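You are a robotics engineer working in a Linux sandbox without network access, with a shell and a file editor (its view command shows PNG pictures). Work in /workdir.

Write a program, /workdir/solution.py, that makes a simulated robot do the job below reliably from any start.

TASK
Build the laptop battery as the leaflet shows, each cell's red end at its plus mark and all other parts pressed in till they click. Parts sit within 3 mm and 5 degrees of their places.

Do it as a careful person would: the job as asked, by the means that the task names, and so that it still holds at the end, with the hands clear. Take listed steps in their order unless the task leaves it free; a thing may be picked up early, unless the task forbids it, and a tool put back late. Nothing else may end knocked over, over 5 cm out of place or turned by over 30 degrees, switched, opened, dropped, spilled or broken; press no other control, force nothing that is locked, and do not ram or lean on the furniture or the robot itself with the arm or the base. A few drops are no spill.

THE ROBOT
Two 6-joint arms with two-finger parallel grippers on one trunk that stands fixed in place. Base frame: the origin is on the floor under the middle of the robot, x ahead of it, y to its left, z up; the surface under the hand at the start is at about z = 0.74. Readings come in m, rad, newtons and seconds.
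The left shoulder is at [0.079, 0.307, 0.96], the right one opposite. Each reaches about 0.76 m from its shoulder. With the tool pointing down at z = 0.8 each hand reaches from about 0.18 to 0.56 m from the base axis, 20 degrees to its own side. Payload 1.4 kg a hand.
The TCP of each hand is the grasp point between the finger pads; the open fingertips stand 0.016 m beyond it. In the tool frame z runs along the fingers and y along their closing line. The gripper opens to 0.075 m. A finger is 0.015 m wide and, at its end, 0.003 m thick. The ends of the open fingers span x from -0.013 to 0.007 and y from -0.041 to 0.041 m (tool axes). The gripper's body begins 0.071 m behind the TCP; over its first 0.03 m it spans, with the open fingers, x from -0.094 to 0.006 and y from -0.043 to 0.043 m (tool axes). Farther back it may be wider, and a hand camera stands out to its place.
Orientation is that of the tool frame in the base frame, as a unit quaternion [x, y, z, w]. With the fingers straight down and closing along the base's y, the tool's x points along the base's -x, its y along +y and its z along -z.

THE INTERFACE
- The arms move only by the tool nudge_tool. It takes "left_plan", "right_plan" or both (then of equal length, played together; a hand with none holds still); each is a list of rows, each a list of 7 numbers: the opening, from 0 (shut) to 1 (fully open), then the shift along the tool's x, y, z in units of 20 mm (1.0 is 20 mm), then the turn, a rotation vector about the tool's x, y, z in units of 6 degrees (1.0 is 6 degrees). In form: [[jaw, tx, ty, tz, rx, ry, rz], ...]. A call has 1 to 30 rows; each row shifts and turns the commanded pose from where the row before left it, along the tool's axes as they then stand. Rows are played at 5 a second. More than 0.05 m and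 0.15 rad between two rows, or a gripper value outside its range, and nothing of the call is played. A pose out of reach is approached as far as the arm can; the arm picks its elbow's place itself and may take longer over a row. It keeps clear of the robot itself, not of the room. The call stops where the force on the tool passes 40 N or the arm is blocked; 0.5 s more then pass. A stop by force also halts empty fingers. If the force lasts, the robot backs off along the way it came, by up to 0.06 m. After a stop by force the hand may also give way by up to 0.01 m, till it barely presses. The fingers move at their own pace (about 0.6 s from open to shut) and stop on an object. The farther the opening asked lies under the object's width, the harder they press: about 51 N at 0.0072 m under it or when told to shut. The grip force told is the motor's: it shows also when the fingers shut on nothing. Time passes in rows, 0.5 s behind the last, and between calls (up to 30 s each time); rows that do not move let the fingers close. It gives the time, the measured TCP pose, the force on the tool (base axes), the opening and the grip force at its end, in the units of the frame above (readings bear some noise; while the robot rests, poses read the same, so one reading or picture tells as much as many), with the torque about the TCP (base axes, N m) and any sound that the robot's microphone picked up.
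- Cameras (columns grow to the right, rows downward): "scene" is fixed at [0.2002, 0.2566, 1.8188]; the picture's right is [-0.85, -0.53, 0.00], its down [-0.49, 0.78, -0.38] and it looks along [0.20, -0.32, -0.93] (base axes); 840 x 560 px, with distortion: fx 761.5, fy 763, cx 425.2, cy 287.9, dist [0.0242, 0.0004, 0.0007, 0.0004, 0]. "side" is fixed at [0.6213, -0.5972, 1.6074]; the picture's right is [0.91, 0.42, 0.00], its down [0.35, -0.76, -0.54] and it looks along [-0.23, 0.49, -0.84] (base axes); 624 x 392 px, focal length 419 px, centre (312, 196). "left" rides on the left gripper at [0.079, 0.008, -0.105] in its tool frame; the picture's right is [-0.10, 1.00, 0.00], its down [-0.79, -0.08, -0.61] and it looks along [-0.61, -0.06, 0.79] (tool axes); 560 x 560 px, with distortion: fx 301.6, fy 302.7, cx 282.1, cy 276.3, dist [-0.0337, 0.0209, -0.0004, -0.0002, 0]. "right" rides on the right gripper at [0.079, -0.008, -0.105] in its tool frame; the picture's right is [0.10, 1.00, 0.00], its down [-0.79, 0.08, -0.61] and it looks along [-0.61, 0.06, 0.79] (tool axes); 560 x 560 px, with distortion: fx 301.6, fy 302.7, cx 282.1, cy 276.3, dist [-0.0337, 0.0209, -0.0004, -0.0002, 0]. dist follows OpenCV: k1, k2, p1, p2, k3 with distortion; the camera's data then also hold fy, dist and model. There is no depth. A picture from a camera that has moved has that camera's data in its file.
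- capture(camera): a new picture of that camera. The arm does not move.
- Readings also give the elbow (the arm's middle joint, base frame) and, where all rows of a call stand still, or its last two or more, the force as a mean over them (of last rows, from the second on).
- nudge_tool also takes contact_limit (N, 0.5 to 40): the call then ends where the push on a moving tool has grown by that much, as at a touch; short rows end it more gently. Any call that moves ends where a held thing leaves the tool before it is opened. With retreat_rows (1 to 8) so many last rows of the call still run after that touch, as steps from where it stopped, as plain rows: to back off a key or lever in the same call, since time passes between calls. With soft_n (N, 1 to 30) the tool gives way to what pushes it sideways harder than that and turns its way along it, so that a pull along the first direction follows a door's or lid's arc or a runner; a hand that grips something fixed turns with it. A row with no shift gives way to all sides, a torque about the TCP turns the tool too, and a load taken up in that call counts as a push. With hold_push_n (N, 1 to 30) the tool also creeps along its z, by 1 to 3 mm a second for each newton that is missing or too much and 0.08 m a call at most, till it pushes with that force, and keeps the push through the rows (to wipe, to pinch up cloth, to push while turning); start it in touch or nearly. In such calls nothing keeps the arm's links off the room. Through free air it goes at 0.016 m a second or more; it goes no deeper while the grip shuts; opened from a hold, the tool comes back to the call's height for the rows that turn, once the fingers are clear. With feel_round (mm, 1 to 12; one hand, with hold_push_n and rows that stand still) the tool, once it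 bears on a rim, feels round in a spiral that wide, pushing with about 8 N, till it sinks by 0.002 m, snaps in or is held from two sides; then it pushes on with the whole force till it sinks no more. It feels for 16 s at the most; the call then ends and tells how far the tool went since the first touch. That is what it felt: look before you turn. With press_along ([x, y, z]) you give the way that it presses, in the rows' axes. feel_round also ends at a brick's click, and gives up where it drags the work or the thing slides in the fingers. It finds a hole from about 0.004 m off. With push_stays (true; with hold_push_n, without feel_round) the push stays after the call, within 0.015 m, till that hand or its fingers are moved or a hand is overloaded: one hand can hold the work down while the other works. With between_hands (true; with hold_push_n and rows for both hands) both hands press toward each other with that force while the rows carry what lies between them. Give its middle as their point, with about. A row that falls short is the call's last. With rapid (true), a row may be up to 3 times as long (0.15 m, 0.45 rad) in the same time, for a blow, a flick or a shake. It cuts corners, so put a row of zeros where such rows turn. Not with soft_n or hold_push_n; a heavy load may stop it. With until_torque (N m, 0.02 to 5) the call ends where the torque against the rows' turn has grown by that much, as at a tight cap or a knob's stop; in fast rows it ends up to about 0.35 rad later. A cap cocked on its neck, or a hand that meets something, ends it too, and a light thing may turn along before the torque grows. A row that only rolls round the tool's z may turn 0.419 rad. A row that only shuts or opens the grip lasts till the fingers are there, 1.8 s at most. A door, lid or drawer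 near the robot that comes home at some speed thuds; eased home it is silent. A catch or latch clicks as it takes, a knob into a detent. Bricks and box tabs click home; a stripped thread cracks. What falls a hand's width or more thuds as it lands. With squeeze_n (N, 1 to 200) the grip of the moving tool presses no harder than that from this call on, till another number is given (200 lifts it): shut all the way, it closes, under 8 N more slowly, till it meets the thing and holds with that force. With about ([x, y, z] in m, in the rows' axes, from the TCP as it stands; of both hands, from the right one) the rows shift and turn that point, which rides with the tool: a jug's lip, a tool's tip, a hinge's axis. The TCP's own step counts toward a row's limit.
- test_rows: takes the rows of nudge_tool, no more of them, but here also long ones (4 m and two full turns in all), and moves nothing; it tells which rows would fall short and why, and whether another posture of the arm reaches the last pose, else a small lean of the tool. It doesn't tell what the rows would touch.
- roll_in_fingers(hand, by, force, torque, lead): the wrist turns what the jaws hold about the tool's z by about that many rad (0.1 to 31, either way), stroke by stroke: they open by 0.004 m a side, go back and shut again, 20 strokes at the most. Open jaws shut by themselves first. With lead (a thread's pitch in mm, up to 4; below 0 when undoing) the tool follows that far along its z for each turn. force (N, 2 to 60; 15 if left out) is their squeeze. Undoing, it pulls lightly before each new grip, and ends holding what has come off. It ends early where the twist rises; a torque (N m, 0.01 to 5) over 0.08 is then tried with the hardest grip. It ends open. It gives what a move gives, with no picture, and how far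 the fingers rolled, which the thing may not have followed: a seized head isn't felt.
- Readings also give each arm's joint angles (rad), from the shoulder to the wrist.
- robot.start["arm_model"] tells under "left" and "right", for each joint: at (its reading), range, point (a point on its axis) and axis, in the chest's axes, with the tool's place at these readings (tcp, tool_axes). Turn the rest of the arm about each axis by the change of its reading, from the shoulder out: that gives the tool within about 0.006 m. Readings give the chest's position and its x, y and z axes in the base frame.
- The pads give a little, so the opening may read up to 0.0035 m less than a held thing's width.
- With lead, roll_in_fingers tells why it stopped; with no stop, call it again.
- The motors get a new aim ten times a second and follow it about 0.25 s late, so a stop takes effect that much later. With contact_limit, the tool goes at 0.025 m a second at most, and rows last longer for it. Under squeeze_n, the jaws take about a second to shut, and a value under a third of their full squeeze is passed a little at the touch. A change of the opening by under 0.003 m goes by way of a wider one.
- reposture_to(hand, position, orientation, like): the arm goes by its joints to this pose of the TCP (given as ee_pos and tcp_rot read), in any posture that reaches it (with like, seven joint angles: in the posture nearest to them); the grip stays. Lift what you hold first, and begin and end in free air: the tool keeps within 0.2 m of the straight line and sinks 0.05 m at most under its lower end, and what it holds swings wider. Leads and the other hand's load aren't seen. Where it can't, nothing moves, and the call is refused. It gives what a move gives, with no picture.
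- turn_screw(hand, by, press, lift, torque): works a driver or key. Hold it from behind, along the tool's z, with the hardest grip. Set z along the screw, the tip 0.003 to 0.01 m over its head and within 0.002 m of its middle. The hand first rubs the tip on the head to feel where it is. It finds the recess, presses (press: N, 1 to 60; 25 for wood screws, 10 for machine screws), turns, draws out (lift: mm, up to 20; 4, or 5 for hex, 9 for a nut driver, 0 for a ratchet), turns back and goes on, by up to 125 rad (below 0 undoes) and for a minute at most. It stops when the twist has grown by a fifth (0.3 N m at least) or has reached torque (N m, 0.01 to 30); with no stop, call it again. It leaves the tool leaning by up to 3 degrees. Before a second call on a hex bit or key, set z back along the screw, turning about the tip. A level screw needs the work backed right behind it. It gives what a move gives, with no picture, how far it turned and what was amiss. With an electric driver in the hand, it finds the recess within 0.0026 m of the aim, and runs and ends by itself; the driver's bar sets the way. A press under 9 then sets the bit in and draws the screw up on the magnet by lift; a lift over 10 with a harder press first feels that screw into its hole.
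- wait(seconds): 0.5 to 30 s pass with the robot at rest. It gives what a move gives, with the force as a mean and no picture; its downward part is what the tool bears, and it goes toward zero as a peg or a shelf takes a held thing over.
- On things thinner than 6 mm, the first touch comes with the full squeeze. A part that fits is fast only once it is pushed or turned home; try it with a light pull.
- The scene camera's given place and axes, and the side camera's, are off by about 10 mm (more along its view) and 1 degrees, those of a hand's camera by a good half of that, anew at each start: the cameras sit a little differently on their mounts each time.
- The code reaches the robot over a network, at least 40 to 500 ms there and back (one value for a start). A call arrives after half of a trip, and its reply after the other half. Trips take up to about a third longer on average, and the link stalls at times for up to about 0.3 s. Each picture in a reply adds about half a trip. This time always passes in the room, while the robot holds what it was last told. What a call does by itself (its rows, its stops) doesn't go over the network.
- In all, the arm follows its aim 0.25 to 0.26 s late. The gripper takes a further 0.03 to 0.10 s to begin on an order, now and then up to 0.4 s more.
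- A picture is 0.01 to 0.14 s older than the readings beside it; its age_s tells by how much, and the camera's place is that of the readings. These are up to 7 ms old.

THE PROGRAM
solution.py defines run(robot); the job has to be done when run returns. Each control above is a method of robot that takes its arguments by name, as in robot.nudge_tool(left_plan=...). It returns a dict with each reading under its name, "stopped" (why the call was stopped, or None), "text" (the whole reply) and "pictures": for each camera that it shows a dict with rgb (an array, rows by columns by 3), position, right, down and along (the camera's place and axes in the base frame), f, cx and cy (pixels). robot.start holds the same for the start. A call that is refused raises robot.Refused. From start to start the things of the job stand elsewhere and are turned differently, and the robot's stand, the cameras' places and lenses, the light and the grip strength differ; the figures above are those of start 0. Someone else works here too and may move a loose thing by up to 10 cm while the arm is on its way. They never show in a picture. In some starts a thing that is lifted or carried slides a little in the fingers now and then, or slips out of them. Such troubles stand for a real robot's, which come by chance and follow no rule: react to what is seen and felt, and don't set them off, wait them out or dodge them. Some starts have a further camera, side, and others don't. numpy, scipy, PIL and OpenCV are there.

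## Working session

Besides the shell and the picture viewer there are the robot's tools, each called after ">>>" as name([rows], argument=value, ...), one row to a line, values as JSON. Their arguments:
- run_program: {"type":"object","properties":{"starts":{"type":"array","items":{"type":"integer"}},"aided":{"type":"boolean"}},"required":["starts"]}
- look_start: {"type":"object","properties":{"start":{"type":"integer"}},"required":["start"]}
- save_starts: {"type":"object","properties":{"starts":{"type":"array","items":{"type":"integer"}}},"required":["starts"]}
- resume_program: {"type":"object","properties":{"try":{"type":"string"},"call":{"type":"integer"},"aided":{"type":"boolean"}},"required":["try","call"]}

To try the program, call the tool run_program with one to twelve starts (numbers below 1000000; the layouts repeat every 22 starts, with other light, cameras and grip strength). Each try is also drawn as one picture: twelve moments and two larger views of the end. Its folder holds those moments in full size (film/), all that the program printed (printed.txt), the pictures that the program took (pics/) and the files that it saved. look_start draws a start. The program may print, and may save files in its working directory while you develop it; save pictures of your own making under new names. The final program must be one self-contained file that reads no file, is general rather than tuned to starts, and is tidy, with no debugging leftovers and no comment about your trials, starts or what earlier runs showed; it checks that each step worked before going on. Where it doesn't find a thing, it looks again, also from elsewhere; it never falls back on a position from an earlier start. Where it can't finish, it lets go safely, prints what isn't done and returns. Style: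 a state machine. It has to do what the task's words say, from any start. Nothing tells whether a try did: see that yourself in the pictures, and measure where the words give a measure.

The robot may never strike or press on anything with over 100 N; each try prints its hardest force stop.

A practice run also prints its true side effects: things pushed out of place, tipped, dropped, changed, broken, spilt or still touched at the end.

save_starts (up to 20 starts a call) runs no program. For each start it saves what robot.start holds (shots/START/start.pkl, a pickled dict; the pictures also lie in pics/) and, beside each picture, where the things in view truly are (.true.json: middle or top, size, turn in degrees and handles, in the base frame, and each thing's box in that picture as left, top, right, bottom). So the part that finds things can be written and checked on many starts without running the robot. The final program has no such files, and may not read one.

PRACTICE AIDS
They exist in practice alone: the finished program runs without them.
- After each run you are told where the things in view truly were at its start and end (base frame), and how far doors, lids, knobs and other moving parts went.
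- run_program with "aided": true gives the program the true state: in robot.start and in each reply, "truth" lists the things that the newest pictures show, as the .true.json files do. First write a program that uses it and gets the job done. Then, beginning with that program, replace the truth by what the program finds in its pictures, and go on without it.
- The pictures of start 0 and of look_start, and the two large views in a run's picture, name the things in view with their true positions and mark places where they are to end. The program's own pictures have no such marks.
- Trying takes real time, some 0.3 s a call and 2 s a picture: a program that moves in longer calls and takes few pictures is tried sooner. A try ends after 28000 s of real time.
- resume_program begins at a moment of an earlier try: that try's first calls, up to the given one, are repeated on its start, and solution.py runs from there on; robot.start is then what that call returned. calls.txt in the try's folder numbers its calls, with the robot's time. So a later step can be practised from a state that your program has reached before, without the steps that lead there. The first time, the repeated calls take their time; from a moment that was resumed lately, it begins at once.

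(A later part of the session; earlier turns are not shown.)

>>> run_program(starts=[6], aided=true)

```text
start 6: the program ran to its end; ended at 80 s after 66 calls; force stops 1, the hardest at 40 N; side effects: none; picture: runs/028_start6/film.png
truly, at the start (base frame, m): green cell middle [0.241, 0.244, 0.749], turned -143.0 degrees; green cell middle [0.289, 0.158, 0.749], turned -112.0 degrees; green cell middle [0.384, 0.275, 0.753], turned -90.0 degrees; green cell middle [0.426, 0.275, 0.753], turned -90.0 degrees; green cell middle [0.468, 0.275, 0.753], turned -90.0 degrees; green cell middle [0.51, 0.275, 0.753], turned -90.0 degrees; orange contact plate middle [0.287, -0.212, 0.749], turned 173.0 degrees; orange contact plate middle [0.335, -0.179, 0.749], turned -73.0 degrees; orange contact plate middle [0.624, -0.155, 0.749], turned 152.0 degrees; orange contact plate middle [0.464, -0.238, 0.749], turned -114.0 degrees; green protection board middle [0.313, -0.002, 0.748], turned -89.0 degrees; white connector block middle [0.492, -0.054, 0.749], turned -30.0 degrees; blue charge gauge middle [0.349, -0.124, 0.748], turned -35.0 degrees; yellow heat sensor middle [0.305, 0.062, 0.748], turned 23.0 degrees; black battery lid middle [0.568, 0.107, 0.749], turned -71.0 degrees; red locking tab middle [0.394, -0.158, 0.748], turned 75.0 degrees
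truly, at the end (base frame, m): green cell middle [0.241, 0.244, 0.749], turned -143.0 degrees; green cell middle [0.289, 0.158, 0.749], turned -112.0 degrees; green cell middle [0.384, 0.275, 0.753], turned -90.0 degrees; green cell middle [0.426, 0.275, 0.753], turned -90.0 degrees; green cell middle [0.468, 0.275, 0.753], turned -90.0 degrees; green cell middle [0.51, 0.275, 0.753], turned -90.0 degrees; orange contact plate middle [0.287, -0.212, 0.749], turned 173.0 degrees; orange contact plate middle [0.335, -0.179, 0.749], turned -73.0 degrees; orange contact plate middle [0.624, -0.155, 0.749], turned 152.0 degrees; orange contact plate middle [0.464, -0.238, 0.749], turned -114.0 degrees; green protection board middle [0.313, -0.002, 0.748], turned -89.0 degrees; white connector block middle [0.492, -0.054, 0.749], turned -30.0 degrees; blue charge gauge middle [0.349, -0.124, 0.748], turned -35.0 degrees; yellow heat sensor middle [0.305, 0.062, 0.748], turned 23.0 degrees; black battery lid middle [0.568, 0.107, 0.749], turned -71.0 degrees; red locking tab middle [0.394, -0.158, 0.748], turned 75.0 degrees
0.3 10 0.6  -78/32/-34/-99 z3|-79/31/-34/-99 z3|-79/32/-34/-99 z3|-79/32/-34/-99 z3
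0.15 12 0.5  -78/39/-40/-87 z0|-78/39/-40/-88 z0|-77/39/-40/-88 z0|-77/39/-40/-88 z0
0 28 0.6  -78/37/-45/-89 z3|-77/37/-45/-89 z3|-77/37/-45/-89 z3|-77/37/-45/-89 z3
0 20 0.6  -75/27/-11/-59 z-6|-51/15/-11/-22 z-4|-51/15/-11/-19 z-4|-50/14/-11/-18 z-4
0 14 1.1 stopped in row 14 (r -4/29/22/14 z-20|-4/29/24/14 z-20|-4/29/37/30 z-25|-4/30/44/53 z-29|-5/29/41/65 z-28|-4/29/41/65 z-28|-4/29/41/65 z-28|-5/29/40/65 z-28|-5/30/40/65 z-28|-5/29/40/65 z-28|-5/29/40/65 z-28|-5/30/39/65 z-28|-5/29/39/65 z-28|-5/29/39/65 z-28|-4/30/39/65 z-28|-4/29/39/65 z-28
back stopped in row 19 (right hand): the forc
0 14 2.6  -18/39/0/7 z-19|-20/39/0/8 z-19|-20/39/0/8 z-19|-20/40/0/9 z-19|-20/40/0/9 z-19|-20/40/0/9 z-19|-20/40/0/9 z-19|-20/40/0/9 z-19|-21/40/0/9 z-19|-21/40/0/9 z-19|-21/40/0/9 z-19|-21/40/0/9 z-19|-21/40/0/9 z-19|-21/39/0/9 z-19|-21/40/0/9 z-19|-21/40/0/9 z-19
```

```bash
cd /workdir; ls; wc -l src/*.py
```

```text
__pycache__
a.txt
b.txt
build.py
cal0.pkl
cams0.pkl
cols.pkl
dev.py
exp1.py
exp2.py
geo.py
lg.py
opts.txt
ov.py
parts0.pkl
parts1.pkl
peek.py
pics
pics.py
plot.py
poses0.pkl
prog.py
runs
sh.py
shots
solution.py
src
start0
t1.py
t10.py
t11.py
t12.py
t13.py
t14.py
t2.py
t3.py
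t4.py
t5.py
t6.py
t7.py
t8.py
t9.py
tr.py
traypar.pkl
trays.pkl
v
wrap.py
x1.py
  190 src/a_base.py
   60 src/b_cam.py
  204 src/c_track.py
   82 src/d_grip.py
   96 src/e_parts.py
  230 src/f_see.py
   68 src/f_table.py
  150 src/g_cal.py
  196 src/h_arm.py
  172 src/k_plan.py
  502 src/m_job.py
 1950 total
```

```bash
cd /workdir; cat src/m_job.py
```

```text
# ---------------------------------------------------------------- the job

class GiveUp(Exception):
    """The job cannot be finished."""


HERE = np.eye(4)
SIDES = {"left": 1, "right": -1}
DRILL = (((-0.04, 0.06, 0.15), 0, 0), ((-0.01, 0.08, 0.08), -90, 0), ((0.0, 0.0, 0.06), -40, 10),
         ((0.0, 0.05, 0.06), 0, 20), ((0.0, 0.10, 0.07), 45, 0), ((0.0, 0.03, 0.06), -90, 20))
SWEEP = ([(x, 0.1) for x in (-0.15, 0.0, 0.13, 0.25)] + [(x, 0.3) for x in (0.25, 0.13, 0.0, -0.15)]
         + [(x, 0.46) for x in (-0.13, 0.0, 0.13)])
FINE = np.r_[0.5 * MM, 0.5 * MM, 1.2 * MM, 0.7 * DEGREE, 0.7 * DEGREE, 0.3 * DEGREE]
COARSE = FINE * [2.5, 2.5, 1, 2, 2, 4]
SURE, SLIDE = 0.25, 1.6 * MM


class Workplace:
    """The arms, what is known of the things before them, and the skills that the states are made of."""

    def __init__(self, robot):
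        self.robot, self.estimate = robot, Estimate()
        self.arms = [Arm(robot, hand, self.estimate) for hand in ("left", "right")]
        self.estimate.share([arm.calibration.span for arm in self.arms], doubt(40, 40, 8, 0.3, 0.3, 5))
        self.jig, self.tray, self.mark = (Mark(self.estimate) for _ in range(3))
        self.table, self.loose, self.fitted = None, [], []
        self.pick, self.hold, self.pressing = None, None, None

    # ------------------------------------------------------------ what stands where

    def built(self, frame=HERE):
        return [(TRAY, frame)] + [(seat.kind.shape, frame @ seat.pose) for seat in self.fitted]

    def bodies(self, but=None):
        loose = [(part.kind.shape, part.pose) for part in self.loose if part is not but]
        return self.built(self.tray.pose) + [(JIG, self.jig.pose)] + loose

    def around(self, but=None):
        return Surroundings(self.table, self.bodies(but))

    def held_pose(self):
        return self.arm.pose @ inv(self.hold)

    def holding(self):
        width = self.pick.width
        return max(0.4 * width, width - 4.5 * MM) < self.arm.opening < width + 2 * MM

    # ------------------------------------------------------------ moving about

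    def use(self, arm):
        """Work with this arm from now on, the other one parked."""
        if arm is not self.arm:
            self.park()
            self.arm = arm

    def park(self):
        side = SIDES[self.arm.hand]
        self.travel(pose(pointing(side * 35), (0.24, side * 0.43, TABLE_Z + 0.23)))

    def travel(self, goal):
        """Go to a pose by the lowest way that clears all things."""
        arm, start = self.arm, self.arm.pose
        points = finger_points(max(arm.opening, arm.jaw * FULL_OPENING))
        if self.hold is not None:
            points = np.vstack([points, apply(inv(self.hold), self.pick.part.kind.shape.corners)])
        ways = []
        for height in (0.03, 0.055, 0.08, 0.11, 0.15) if self.table else (0.15,):
            ends = [arm.within_reach(shifted(T, UP * max(TABLE_Z + height - apply(T, points)[:, 2].min(), 0))) for T in (start, goal)]
            first, last = arm.kin.solve(arm.calibration.as_read(np.array(ends)))
            way = np.array([arm.calibration.true_pose(first + s * (last - first), 0 * first) for s in np.linspace(0, 1, 25)])
            cost = 100 * height + 1000 * max(-arm.room(np.array(ends)).min(), 0)
            if self.table:
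                lowest = placed(way, points)[..., 2].min() - TABLE_Z
                cost += self.around().cost(way, points, 0.015).max() + 2000 * max(0.025 - lowest, 0)
            ways.append((cost, ends))
        up, over = min(ways, key=lambda way: way[0])[1]
        if gap(start, up)[0] > 4 * MM:
            arm.line(up, 0.02)
        if gap(over, goal)[0] > 4 * MM:
            arm.swing(over)
            arm.line(goal, 0.02)
        else:
            arm.swing(goal)

    def rise(self, height):
        self.arm.line(self.arm.within_reach(shifted(self.arm.pose, UP * height)))

    def vantage(self, arm, point, height, turn=0.0, ahead=1.0):
        """A pose from which the camera sees a point of the table from that height, as steeply as it can."""
        roll, pitch = choices(np.arange(-90, 91, 15.0), np.arange(-20, 41, 5.0))
        R = pointing(np.angle(complex(*(point - arm.kin.base)[:2]), deg=True) + roll, pitch)
        sight = R @ arm.mount[:3, :3] @ [0.0, -0.35, 1.0]
        poses = pose(R, point + sight * height / sight[:, 2:] - R @ arm.mount[:3, 3])
        cost = abs(pitch + 10) + 0.2 * abs(roll - turn) + 1e3 * (arm.room(poses) < 0.1) + 1e3 * (poses[:, 0, 3] > ahead)
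        if self.table:
            cost += 5 * self.around().cost(poses, finger_points(FULL_OPENING), 0.02)
        return poses[cost.argmin()] if cost.min() < 1e3 else None

    # ------------------------------------------------------------ looking

    def look(self, others=()):
        """A picture by the working hand, which also brings the tray's place and the calibration up to date."""
        view, others = self.arm.look(), list(others)
        if self.hold is not None:
            others.append((self.pick.part.kind.shape, self.held_pose()))
        a = self.estimate.observe(self.arm, view, self.tray, self.built(), [(JIG, self.jig.pose)] + others, 0, 0.45)
        b = self.estimate.observe(self.arm, view, self.jig, [(JIG, HERE)], self.built(self.tray.pose) + others, 0, 0.45)
        say("  look", a, b, untwist(inv(self.jig.pose) @ self.tray.pose)[[0, 1, 5]] * [1e3, 1e3, 57.3], view=view)
        return view

    def lock_on(self, guess, first):
        """Find the tray with the working hand's camera, from several places if need be."""
        arm = self.arm
        views = [View(self.robot.start["pictures"][arm.hand])]
        for turn, x, y, height in ((0, 0, 0, 0.3), (-25, 0, 0.05, 0.36), (25, 0.1, 0, 0.4), (0, -0.1, 0.1, 0.4), (0, 0, -0.1, 0.4)):
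            T = self.vantage(arm, guess + (x, SIDES[arm.hand] * y, 0), height, turn)
            if T is None:
                continue
            self.travel(T)
            view = arm.look()
            views.append(view)
            arm.mount, share = fit_mount(views, arm.told_mount, arm.opening)
            view.T, view.hidden = arm.pose @ arm.mount, gripper_mask(view, arm.mount, arm.opening)
            if share < 0.5 or len(views) < 3:
                continue
            T, share = find_tray(view, 3.0)
            say("  tray", arm.hand, share, T[:3, 3], yaw_of(T))
            if share > 0.55 and (first or gap(T, self.jig.pose)[0] < 0.1 and gap(T, self.jig.pose)[1] < 0.5):
                if first:
                    self.jig.put(pose(rot_z(yaw_of(T)), (*T[:2, 3], TABLE_Z + TRAY_FLOOR)), 0, 0)
                    self.tray.put(self.jig.pose, 0.5 * MM, 0.2 * DEGREE)
                self.estimate.take(arm, self.jig, inv(arm.pose) @ T, np.linalg.inv(doubt(2, 2, 2, 0.7, 0.7, 0.7)))
                return
        raise GiveUp("the tray is not in sight")

    def calibrate(self):
        """Look at the tray from many postures, so as to learn the arm's faults and the camera's colours."""
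        arm, side, balances = self.arm, SIDES[self.arm.hand], []
        for (x, y, z), yaw, pitch in DRILL:
            T = arm.within_reach(pose(pointing(side * yaw, pitch), np.r_[self.jig.pose[:2, 3], TABLE_Z] + (x, side * y, z)))
            if arm.room(T) > 0.04:
                arm.swing(T)
                balances.append(colour_balance(self.look(), self.jig.pose))
        arm.balance = np.nanmedian(balances, 0)

    def spot_parts(self, kind, views, count):
        """Add up to so many parts of a kind that the views show and that are not yet known."""
        known = [part.pose[:2, 3] for part in self.loose]

        def allowed(P):
            free = ~self.table.at(self.table.jig if kind.directed else self.table.bulky, P)
            return free & np.all([np.linalg.norm(P - place, axis=-1) > 0.012 for place in known], 0)

        found = find_parts(kind, views, count, allowed)
        say("  found", kind.name, [(round(sure, 2), T[:2, 3].round(3).tolist(), round(yaw_of(T) / DEGREE)) for sure, T in found[:count + 1]])
        parts = [Part(kind, self.table.resting(kind, T)) for sure, T in found[:count] if sure > SURE]
        self.loose += parts
        return parts

    def locate(self, reach=0.0):
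        """Measure where the part to be picked lies, seeking it within the reach; false if it is not there."""
        arm, part = self.arm, self.pick.part
        kind, view = part.kind, self.look([(part.kind.shape, part.pose)])
        others, T = self.bodies(part), self.mark.pose
        fits = [fit_part(view, kind, T, others)]
        if reach and fits[0][0] < 0.5:
            fits.append(fit_part(view, kind, match_part(view, kind, T, reach, np.arange(-24, 25, 8)), others))
        sure, seen = max(fits, key=lambda fit: fit[0])
        say("  locate", sure, untwist(inv(T) @ seen) * ([1e3] * 3 + [57.3] * 3), shown=[(kind.shape, seen)])
        if sure < (SURE if reach else SURE / 2):
            return False
        if gap(seen, T)[0] > 4 * MM or gap(seen, T)[1] > 5 * DEGREE:
            turn = rotvec(seen[:3, :3] @ T[:3, :3].T)[2]
            self.mark.put(pose(rot_z(turn) @ T[:3, :3], (*view.on_plane(view.project(seen[:3, 3]), T[2, 3]),)), 4 * MM, 5 * DEGREE)
        in_tool = inv(arm.pose) @ self.mark.pose
        ray = unit(in_tool[:3, 3] - arm.mount[:3, 3])
        noise = carry(in_tool) @ doubt(0.1, 0.1, 0.1, 0.5, 0.5, 0.5) @ carry(in_tool).T
        noise[:3, :3] += np.outer(ray, ray) * (8 * MM) ** 2
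        self.estimate.observe(arm, view, self.mark, [(kind.shape, HERE)], others, noise, 0.4)
        part.pose = self.mark.pose
        return True

    def watch_hold(self):
        """Look at the held part and note where it sits along the fingers' pads; gives how far it has slid.

        Its depth in the fingers does not show from here, so that stays as it was when it stood on the table."""
        view, shape, P = self.look(), self.pick.part.kind.shape, self.held_pose()
        view.T = self.arm.pose @ self.arm.mount
        across = self.arm.pose[:3, 1]
        up = P[:3, abs(P[2, :3]).argmax()] if self.pick.part.kind is not CELL else np.cross(P[:3, 0], across)
        frame = pose(np.c_[unit(np.cross(across, up)), across, unit(np.cross(np.cross(across, up), across))], P[:3, 3])
        fits = [fit_motion(view, [(shape, P)], self.bodies(), frame, doubt(size, 0.3, 0.02, 0.1, 0.05, 0.3), reaches)
                for size, reaches in ((0.7, [2, 2]), (3, [10, 4, 2]))]
        M, share, _ = fits[int(fits[1][2][0, 0] > 1.6 * fits[0][2][0, 0])]
        say("  hold", share, untwist(inv(frame) @ M @ frame) * ([1e3] * 3 + [57.3] * 3), [round(f[2][0, 0] * 1e-6) for f in fits], shown=[(shape, M @ P)])
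        if share < 0.35:
            return np.inf
        self.hold = inv(M @ P) @ self.arm.pose
        return abs((inv(frame) @ M @ frame)[0, 3])

    def inspect(self, seat):
        """How sure a new picture makes it that the seat's part is there, and its pose relative to the seat."""
        view = self.look([(seat.kind.shape, self.tray.pose @ seat.pose)])
        T = self.tray.pose @ seat.pose
        sure, seen = fit_part(view, seat.kind, T, self.bodies())
        say("  inspect", sure, untwist(inv(T) @ seen) * ([1e3] * 3 + [57.3] * 3), shown=[(seat.kind.shape, seen)])
        return sure, inv(T) @ seen

    # ------------------------------------------------------------ touching

    def lower(self, goal, height):
        """Bring the held part down to that height over the goal, if nothing stops it; gives the height reached."""
        self.arm.line(shifted(goal @ self.hold, UP * height), 0.003, push=(0, 0, 0))
        say("  lowered", goal=goal)
        return self.held_pose()[2, 3] - goal[2, 3]

    def sinks(self, goal):
        """Whether the held part, going down from where it is, passes the rim and gets to where it is let go."""
        kind = self.pick.part.kind
        for height in sorted({max(kind.rim - 5.5 * MM, kind.drop), kind.drop}, reverse=True):
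            nearer = shifted(goal, (self.held_pose() - goal)[:3, 3] * [0.5, 0.5, 0])
            if self.lower(nearer, height) > min(height + 2.7 * MM, kind.rim - 1.5 * MM):
                return False
        return True

    def rub(self, goal, ways):
        """Slide the held part along the rim under a light weight, in each of some ways; true when it sinks in."""
        arm, landed, force = self.arm, self.held_pose()[2, 3], 0.7
        for way in ways:
            for _ in range(5):
                offset = (self.held_pose() - goal)[:3, 3] @ way
                if offset > 1.7 * MM:
                    break
                aim = shifted(goal, way * (offset + MM) + UP * (landed - MM - goal[2, 3])) @ self.hold
                arm.play(arm.joints([blend(arm.pose, aim, s) for s in (0.5, 1)]), [way * force * s - 2.5 * UP for s in (0.7, 1)])
                say("  rub", way * force, goal=goal)
                if self.held_pose()[2, 3] < landed - 1.8 * MM:
                    return self.sinks(goal)
                force += 0.4
            force = max(0.7, force - 0.8)
        return False

    def let_go(self, slack, height):
        """Open the fingers and draw them off."""
        self.hold = None
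        self.arm.set_opening(self.pick.width + slack)
        say("  opened")
        self.rise(height)

    def tap(self, seat, along, forces):
        """Press on the seat's part with the shut fingertips, harder and harder till it clicks."""
        arm, R = self.arm, self.pressing
        tip = np.array([1.5 * MM - 5.4 * MM * np.clip(R[2, 0] / 0.2, -1, 1), 0, TIP])
        T = pose(R, apply(self.tray.pose @ seat.pose, (along, 0, seat.kind.size[2] / 2)) - R @ tip)
        arm.line(shifted(T, UP * (seat.kind.rim + 4 * MM)))
        arm.set_opening(0)
        arm.line(shifted(T, UP * 5 * MM), 0.004, push=(0, 0, 0))
        if np.linalg.norm((apply(arm.pose, tip) - apply(T, tip))[:2]) > 1.5 * MM:
            arm.settle(shifted(T, UP * 6 * MM), COARSE * [1, 1, 2, 1, 1, 1], tip, 2)
        arm.line(T, 0.003, push=-UP)
        for force in forces:
            arm.play(arm.joints([T]) * 2, [-UP * force] * 2)
            say("  tap", force, (apply(arm.pose, tip) - apply(T, tip)) * 1e3)
            if self.clicked():
                break
        arm.play(arm.joints([T]) * 2, [-UP * force / 2, 0 * UP])
        self.tray.loosen(0.7 * MM, 0.3 * DEGREE)
        self.rise(0.02)
        say("  tapped")

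    def clicked(self):
        clicks = [sound for sound in self.arm.sounds if "snap" in sound or "pop" in sound]
        return bool(clicks) and "snap" in clicks[-1]


class Job(Workplace):
    """The state machine. Each state is a method that returns the next state, or None at the end."""

    def __init__(self, robot):
        super().__init__(robot)
        self.seats, self.way, self.lost_at = list(LEAFLET), None, None
        self.tries = self.attempts = self.jolts = 0

    def run(self, state):
        while state:
            say("STATE", state.__name__, job=self)
            try:
                state = state()
            except Jolt as jolt:
                say("  JOLT", jolt)
                state = self.recover

    def survey(self):
        """Find the tray, calibrate each arm on it and look over the table."""
        T, share = find_tray(View(self.robot.start["pictures"]["scene"]), 0.7)
        guess, views = np.r_[T[:2, 3] if share > 0.55 else (0.42, 0.0), TABLE_Z], []
        for first, arm in zip((True, False), self.arms[::-1]):
            self.use(arm)
            self.lock_on(guess, first)
            self.calibrate()
            guess = np.r_[self.jig.pose[:2, 3], TABLE_Z]
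            for x, y in SWEEP:
                T = self.vantage(arm, guess + (x, SIDES[arm.hand] * y, 0), 0.28 if y < 0.4 else 0.32, ahead=guess[0] + 0.14)
                if T is not None:
                    self.travel(T)
                    views.append(self.look())
        say("  views", views=views)
        self.table = Table(views, self.jig.pose)
        kinds = [seat.kind for seat in self.seats]
        for kind in dict.fromkeys(kinds):
            self.spot_parts(kind, views, kinds.count(kind))
        self.table.carve(views, [(part.kind.shape, part.pose) for part in self.loose])
        return self.choose

    def choose(self):
        """Pick the part, the arm and the grip for the next seat."""
        if not self.seats:
            return self.finish
        seat, self.tries, self.pick = self.seats[0], self.tries + 1, None
        if self.tries > 14:
            raise GiveUp(f"the {seat.kind.name} would not go in")
        bound = 300.0
        for part in self.loose:
            for arm in sorted(self.arms, key=lambda arm: arm is not self.arm) if part.kind is seat.kind else ():
                change = 3 * (arm is not self.arm)
                pick = Pick(arm, part, seat, self.tray.pose, self.around(part), bound - change)
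                if pick.cost < bound - change:
                    self.pick, bound = pick, pick.cost + change
        say("  pick", pick=self.pick)
        return self.approach if self.pick else self.search

    def search(self):
        """Look for a part of the kind that is needed: first where one was lost, then all over the table."""
        kind, middle = self.seats[0].kind, np.r_[self.jig.pose[:2, 3], TABLE_Z]
        near = middle if self.lost_at is None else np.r_[self.lost_at[:2], TABLE_Z]
        points = [middle + (x, side * y, 0) for x, y in SWEEP for side in (1, -1) if y < 0.4]
        points = [near, near] + sorted(points, key=lambda point: np.linalg.norm(point - near))
        views = []
        for number, point in enumerate(points):
            arms = sorted(self.arms, key=lambda arm: np.linalg.norm((point - arm.kin.base)[:2]) + 0.1 * (arm is not self.arm))
            T = self.vantage(arms[0], point, 0.27, 40 * (-1) ** (number + self.tries))
            if T is not None:
                self.use(arms[0])
                self.arm.jaw = 1.0
                self.travel(T)
                views = views[-3:] + [self.look()]
                if number and self.spot_parts(kind, views, 1):
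                    break
        self.lost_at = None
        return self.choose

    def lose(self, place):
        """Strike the part that was to be picked off the list, and seek it round that place."""
        self.loose, self.hold, self.lost_at = [part for part in self.loose if part is not self.pick.part], None, place
        return self.search

    def approach(self):
        """Bring the open hand over the part and make sure that it is still there."""
        pick, before = self.pick, self.pick.part.pose
        self.use(pick.arm)
        self.arm.jaw = pick.opening / FULL_OPENING
        self.mark.put(before, 5 * MM, 5 * DEGREE)
        self.travel(backed(before @ pick.grip, 0.05))
        if not self.locate(0.015):
            return self.lose(before[:3, 3])
        moved, turned = gap(before, pick.part.pose)
        return self.choose if moved > 0.01 or turned > 12 * DEGREE else self.grip

    def grip(self):
        """Lower the fingers round the part, shut them and lift it."""
        arm, pick, part = self.arm, self.pick, self.pick.part
        clear = (part.kind.size[2] - part.kind.lift + 7 * MM) / -(part.pose @ pick.grip)[2, 2]
        arm.line(backed(part.pose @ pick.grip, clear))
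        if not self.locate():
            arm.line(backed(arm.pose, 0.04))
            return self.lose(part.pose[:3, 3])
        arm.settle(backed(part.pose @ pick.grip, clear), COARSE, tries=2)
        arm.line(part.pose @ pick.grip, 0.004)
        arm.settle(part.pose @ pick.grip, COARSE, tries=2)
        part.failures.append(arm.pose)
        arm.set_opening(0)
        seen = inv(arm.pose) @ part.pose
        say("  gripped", arm.opening, untwist(inv(part.pose @ pick.grip) @ arm.pose) * ([1e3] * 3 + [57.3] * 3))
        if not self.holding():
            arm.set_opening(pick.opening)
            arm.line(backed(arm.pose, 0.04))
            return self.choose
        across = seen[:3, abs(seen[1, :3]).argmax()]
        seen = pose(rot(np.cross(across * np.sign(across[1]), (0, 1, 0)))) @ shifted(seen, (0, 0, -0.012))
        self.hold = inv(shifted(seen, (0, -seen[1, 3], 0.012)))
        self.loose.remove(part)
        self.rise(0.03)
        slid = self.watch_hold()
        return self.carry if pick.direct and not part.askew and slid < SLIDE else self.set_down

    def carry(self):
        """Take the part over its seat."""
        seat = self.seats[0]
        costs = seating_costs(self.arm, seat, self.tray.pose, self.hold[None], self.around())[0]
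        if costs.min() > 3 * DETOUR:
            return self.set_down
        self.way, self.attempts = seat.ways[costs.argmin()], 0
        self.travel(shifted(self.tray.pose @ self.way @ self.hold, UP * (seat.kind.rim + 0.02)))
        return self.insert if self.watch_hold() < SLIDE else self.set_down

    def insert(self):
        """Aim the part at its seat and let it in; where it catches on the rim, feel for the opening."""
        arm, kind = self.arm, self.seats[0].kind
        self.attempts += 1
        arm.line(shifted(self.tray.pose @ self.way @ self.hold, UP * (kind.rim + 7 * MM)), 0.006)
        if self.watch_hold() > SLIDE or self.attempts > 4:
            return self.set_down
        goal, arm.sounds = self.tray.pose @ self.way, []
        arm.line(shifted(goal @ self.hold, UP * (kind.rim + 3 * MM)), 0.004)
        arm.settle(shifted(goal @ self.hold, UP * (kind.rim + 2 * MM)), FINE, inv(self.hold)[:3, 3], 3)
        say("  settled", goal=goal)
        self.tray.loosen(1.5 * MM, 0.6 * DEGREE)
        if self.sinks(goal):
            return self.release
        miss = (inv(goal) @ self.held_pose())[:2, 3]
        along, across = (-np.sign(miss[k] + 1e-9) * goal[:3, k] * [1, 1, 0] for k in (0, 1))
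        ways = [across, along, -across, -along] if abs(miss[1]) > 0.4 * abs(miss[0]) else [along, across, -along, -across]
        ways = [along, -along] if kind is CELL else ways[:2 * self.attempts]
        return self.release if self.rub(goal, ways) or self.clicked() else self.insert

    def release(self):
        """Let the part go in its seat."""
        kind, self.pressing = self.seats[0].kind, self.arm.pose[:3, :3]
        self.let_go(kind.slack, kind.size[2] - kind.lift + 0.014)
        return self.check

    def set_down(self):
        """Stand the part on a free spot of the mat, to be gripped anew."""
        arm, part = self.arm, self.pick.part
        spot = free_spot(arm, self.hold, self.pick.width, self.seats[0], self.arms, self.tray.pose, self.around())
        if spot is None:
            raise GiveUp(f"there is no room to put the {part.kind.name} down")
        self.travel(shifted(spot @ self.hold, UP * 0.03))
        self.watch_hold()
        arm.line(shifted(spot @ self.hold, UP * 0.008))
        self.lower(spot, -4 * MM)
        left = self.held_pose()
        self.let_go(0.01, 0.03)
        self.loose.append(Part(part.kind, pose(spot[:3, :3], (*left[:2, 3], spot[2, 3]))))
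        return self.choose

    def check(self):
        """See that the part stands in its seat."""
        seat = self.seats[0]
        sure, offset = self.inspect(seat)
        if self.clicked() or sure > SURE / 2 and np.linalg.norm(offset[:2, 3]) < 6 * MM:
            return self.tick_off if seat.kind is CELL else self.press
        return self.take_back

    def press(self):
        """Press the part in till it clicks."""
        seat = self.seats[0]
        end = max(seat.kind.size[0] / 2 - 0.012, 0)
        for along, forces in ((0, (6, 11, 16)), (-end, (8, 16)), (end, (8, 16)), (0, (12, 24))):
            self.tap(seat, along, forces)
            if self.clicked():
                return self.tick_off
            self.inspect(seat)
        return self.take_back

    def take_back(self):
        """Count a part that is not home as loose again."""
        seat = self.seats[0]
        self.loose.append(Part(seat.kind, shifted(self.tray.pose @ self.way, UP * 3 * MM), askew=True))
        return self.choose

    def tick_off(self):
        self.fitted.append(self.seats.pop(0))
        self.tries = 0
        return self.choose

    def recover(self):
        """Go on after a move that was stopped."""
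        self.jolts += 1
        if self.jolts > 30 or self.table is None:
            raise GiveUp("the arm keeps being stopped")
        if self.hold is not None and not self.holding():
            place = self.arm.pose[:3, 3]
            return self.lose(place)
        self.rise(0.03)
        return self.choose if self.hold is None else self.set_down

    def finish(self):
        self.park()
        return None


def say(*words, **more):
    pass


def run(robot):
    job = Job(robot)
    job.run(job.survey)
```

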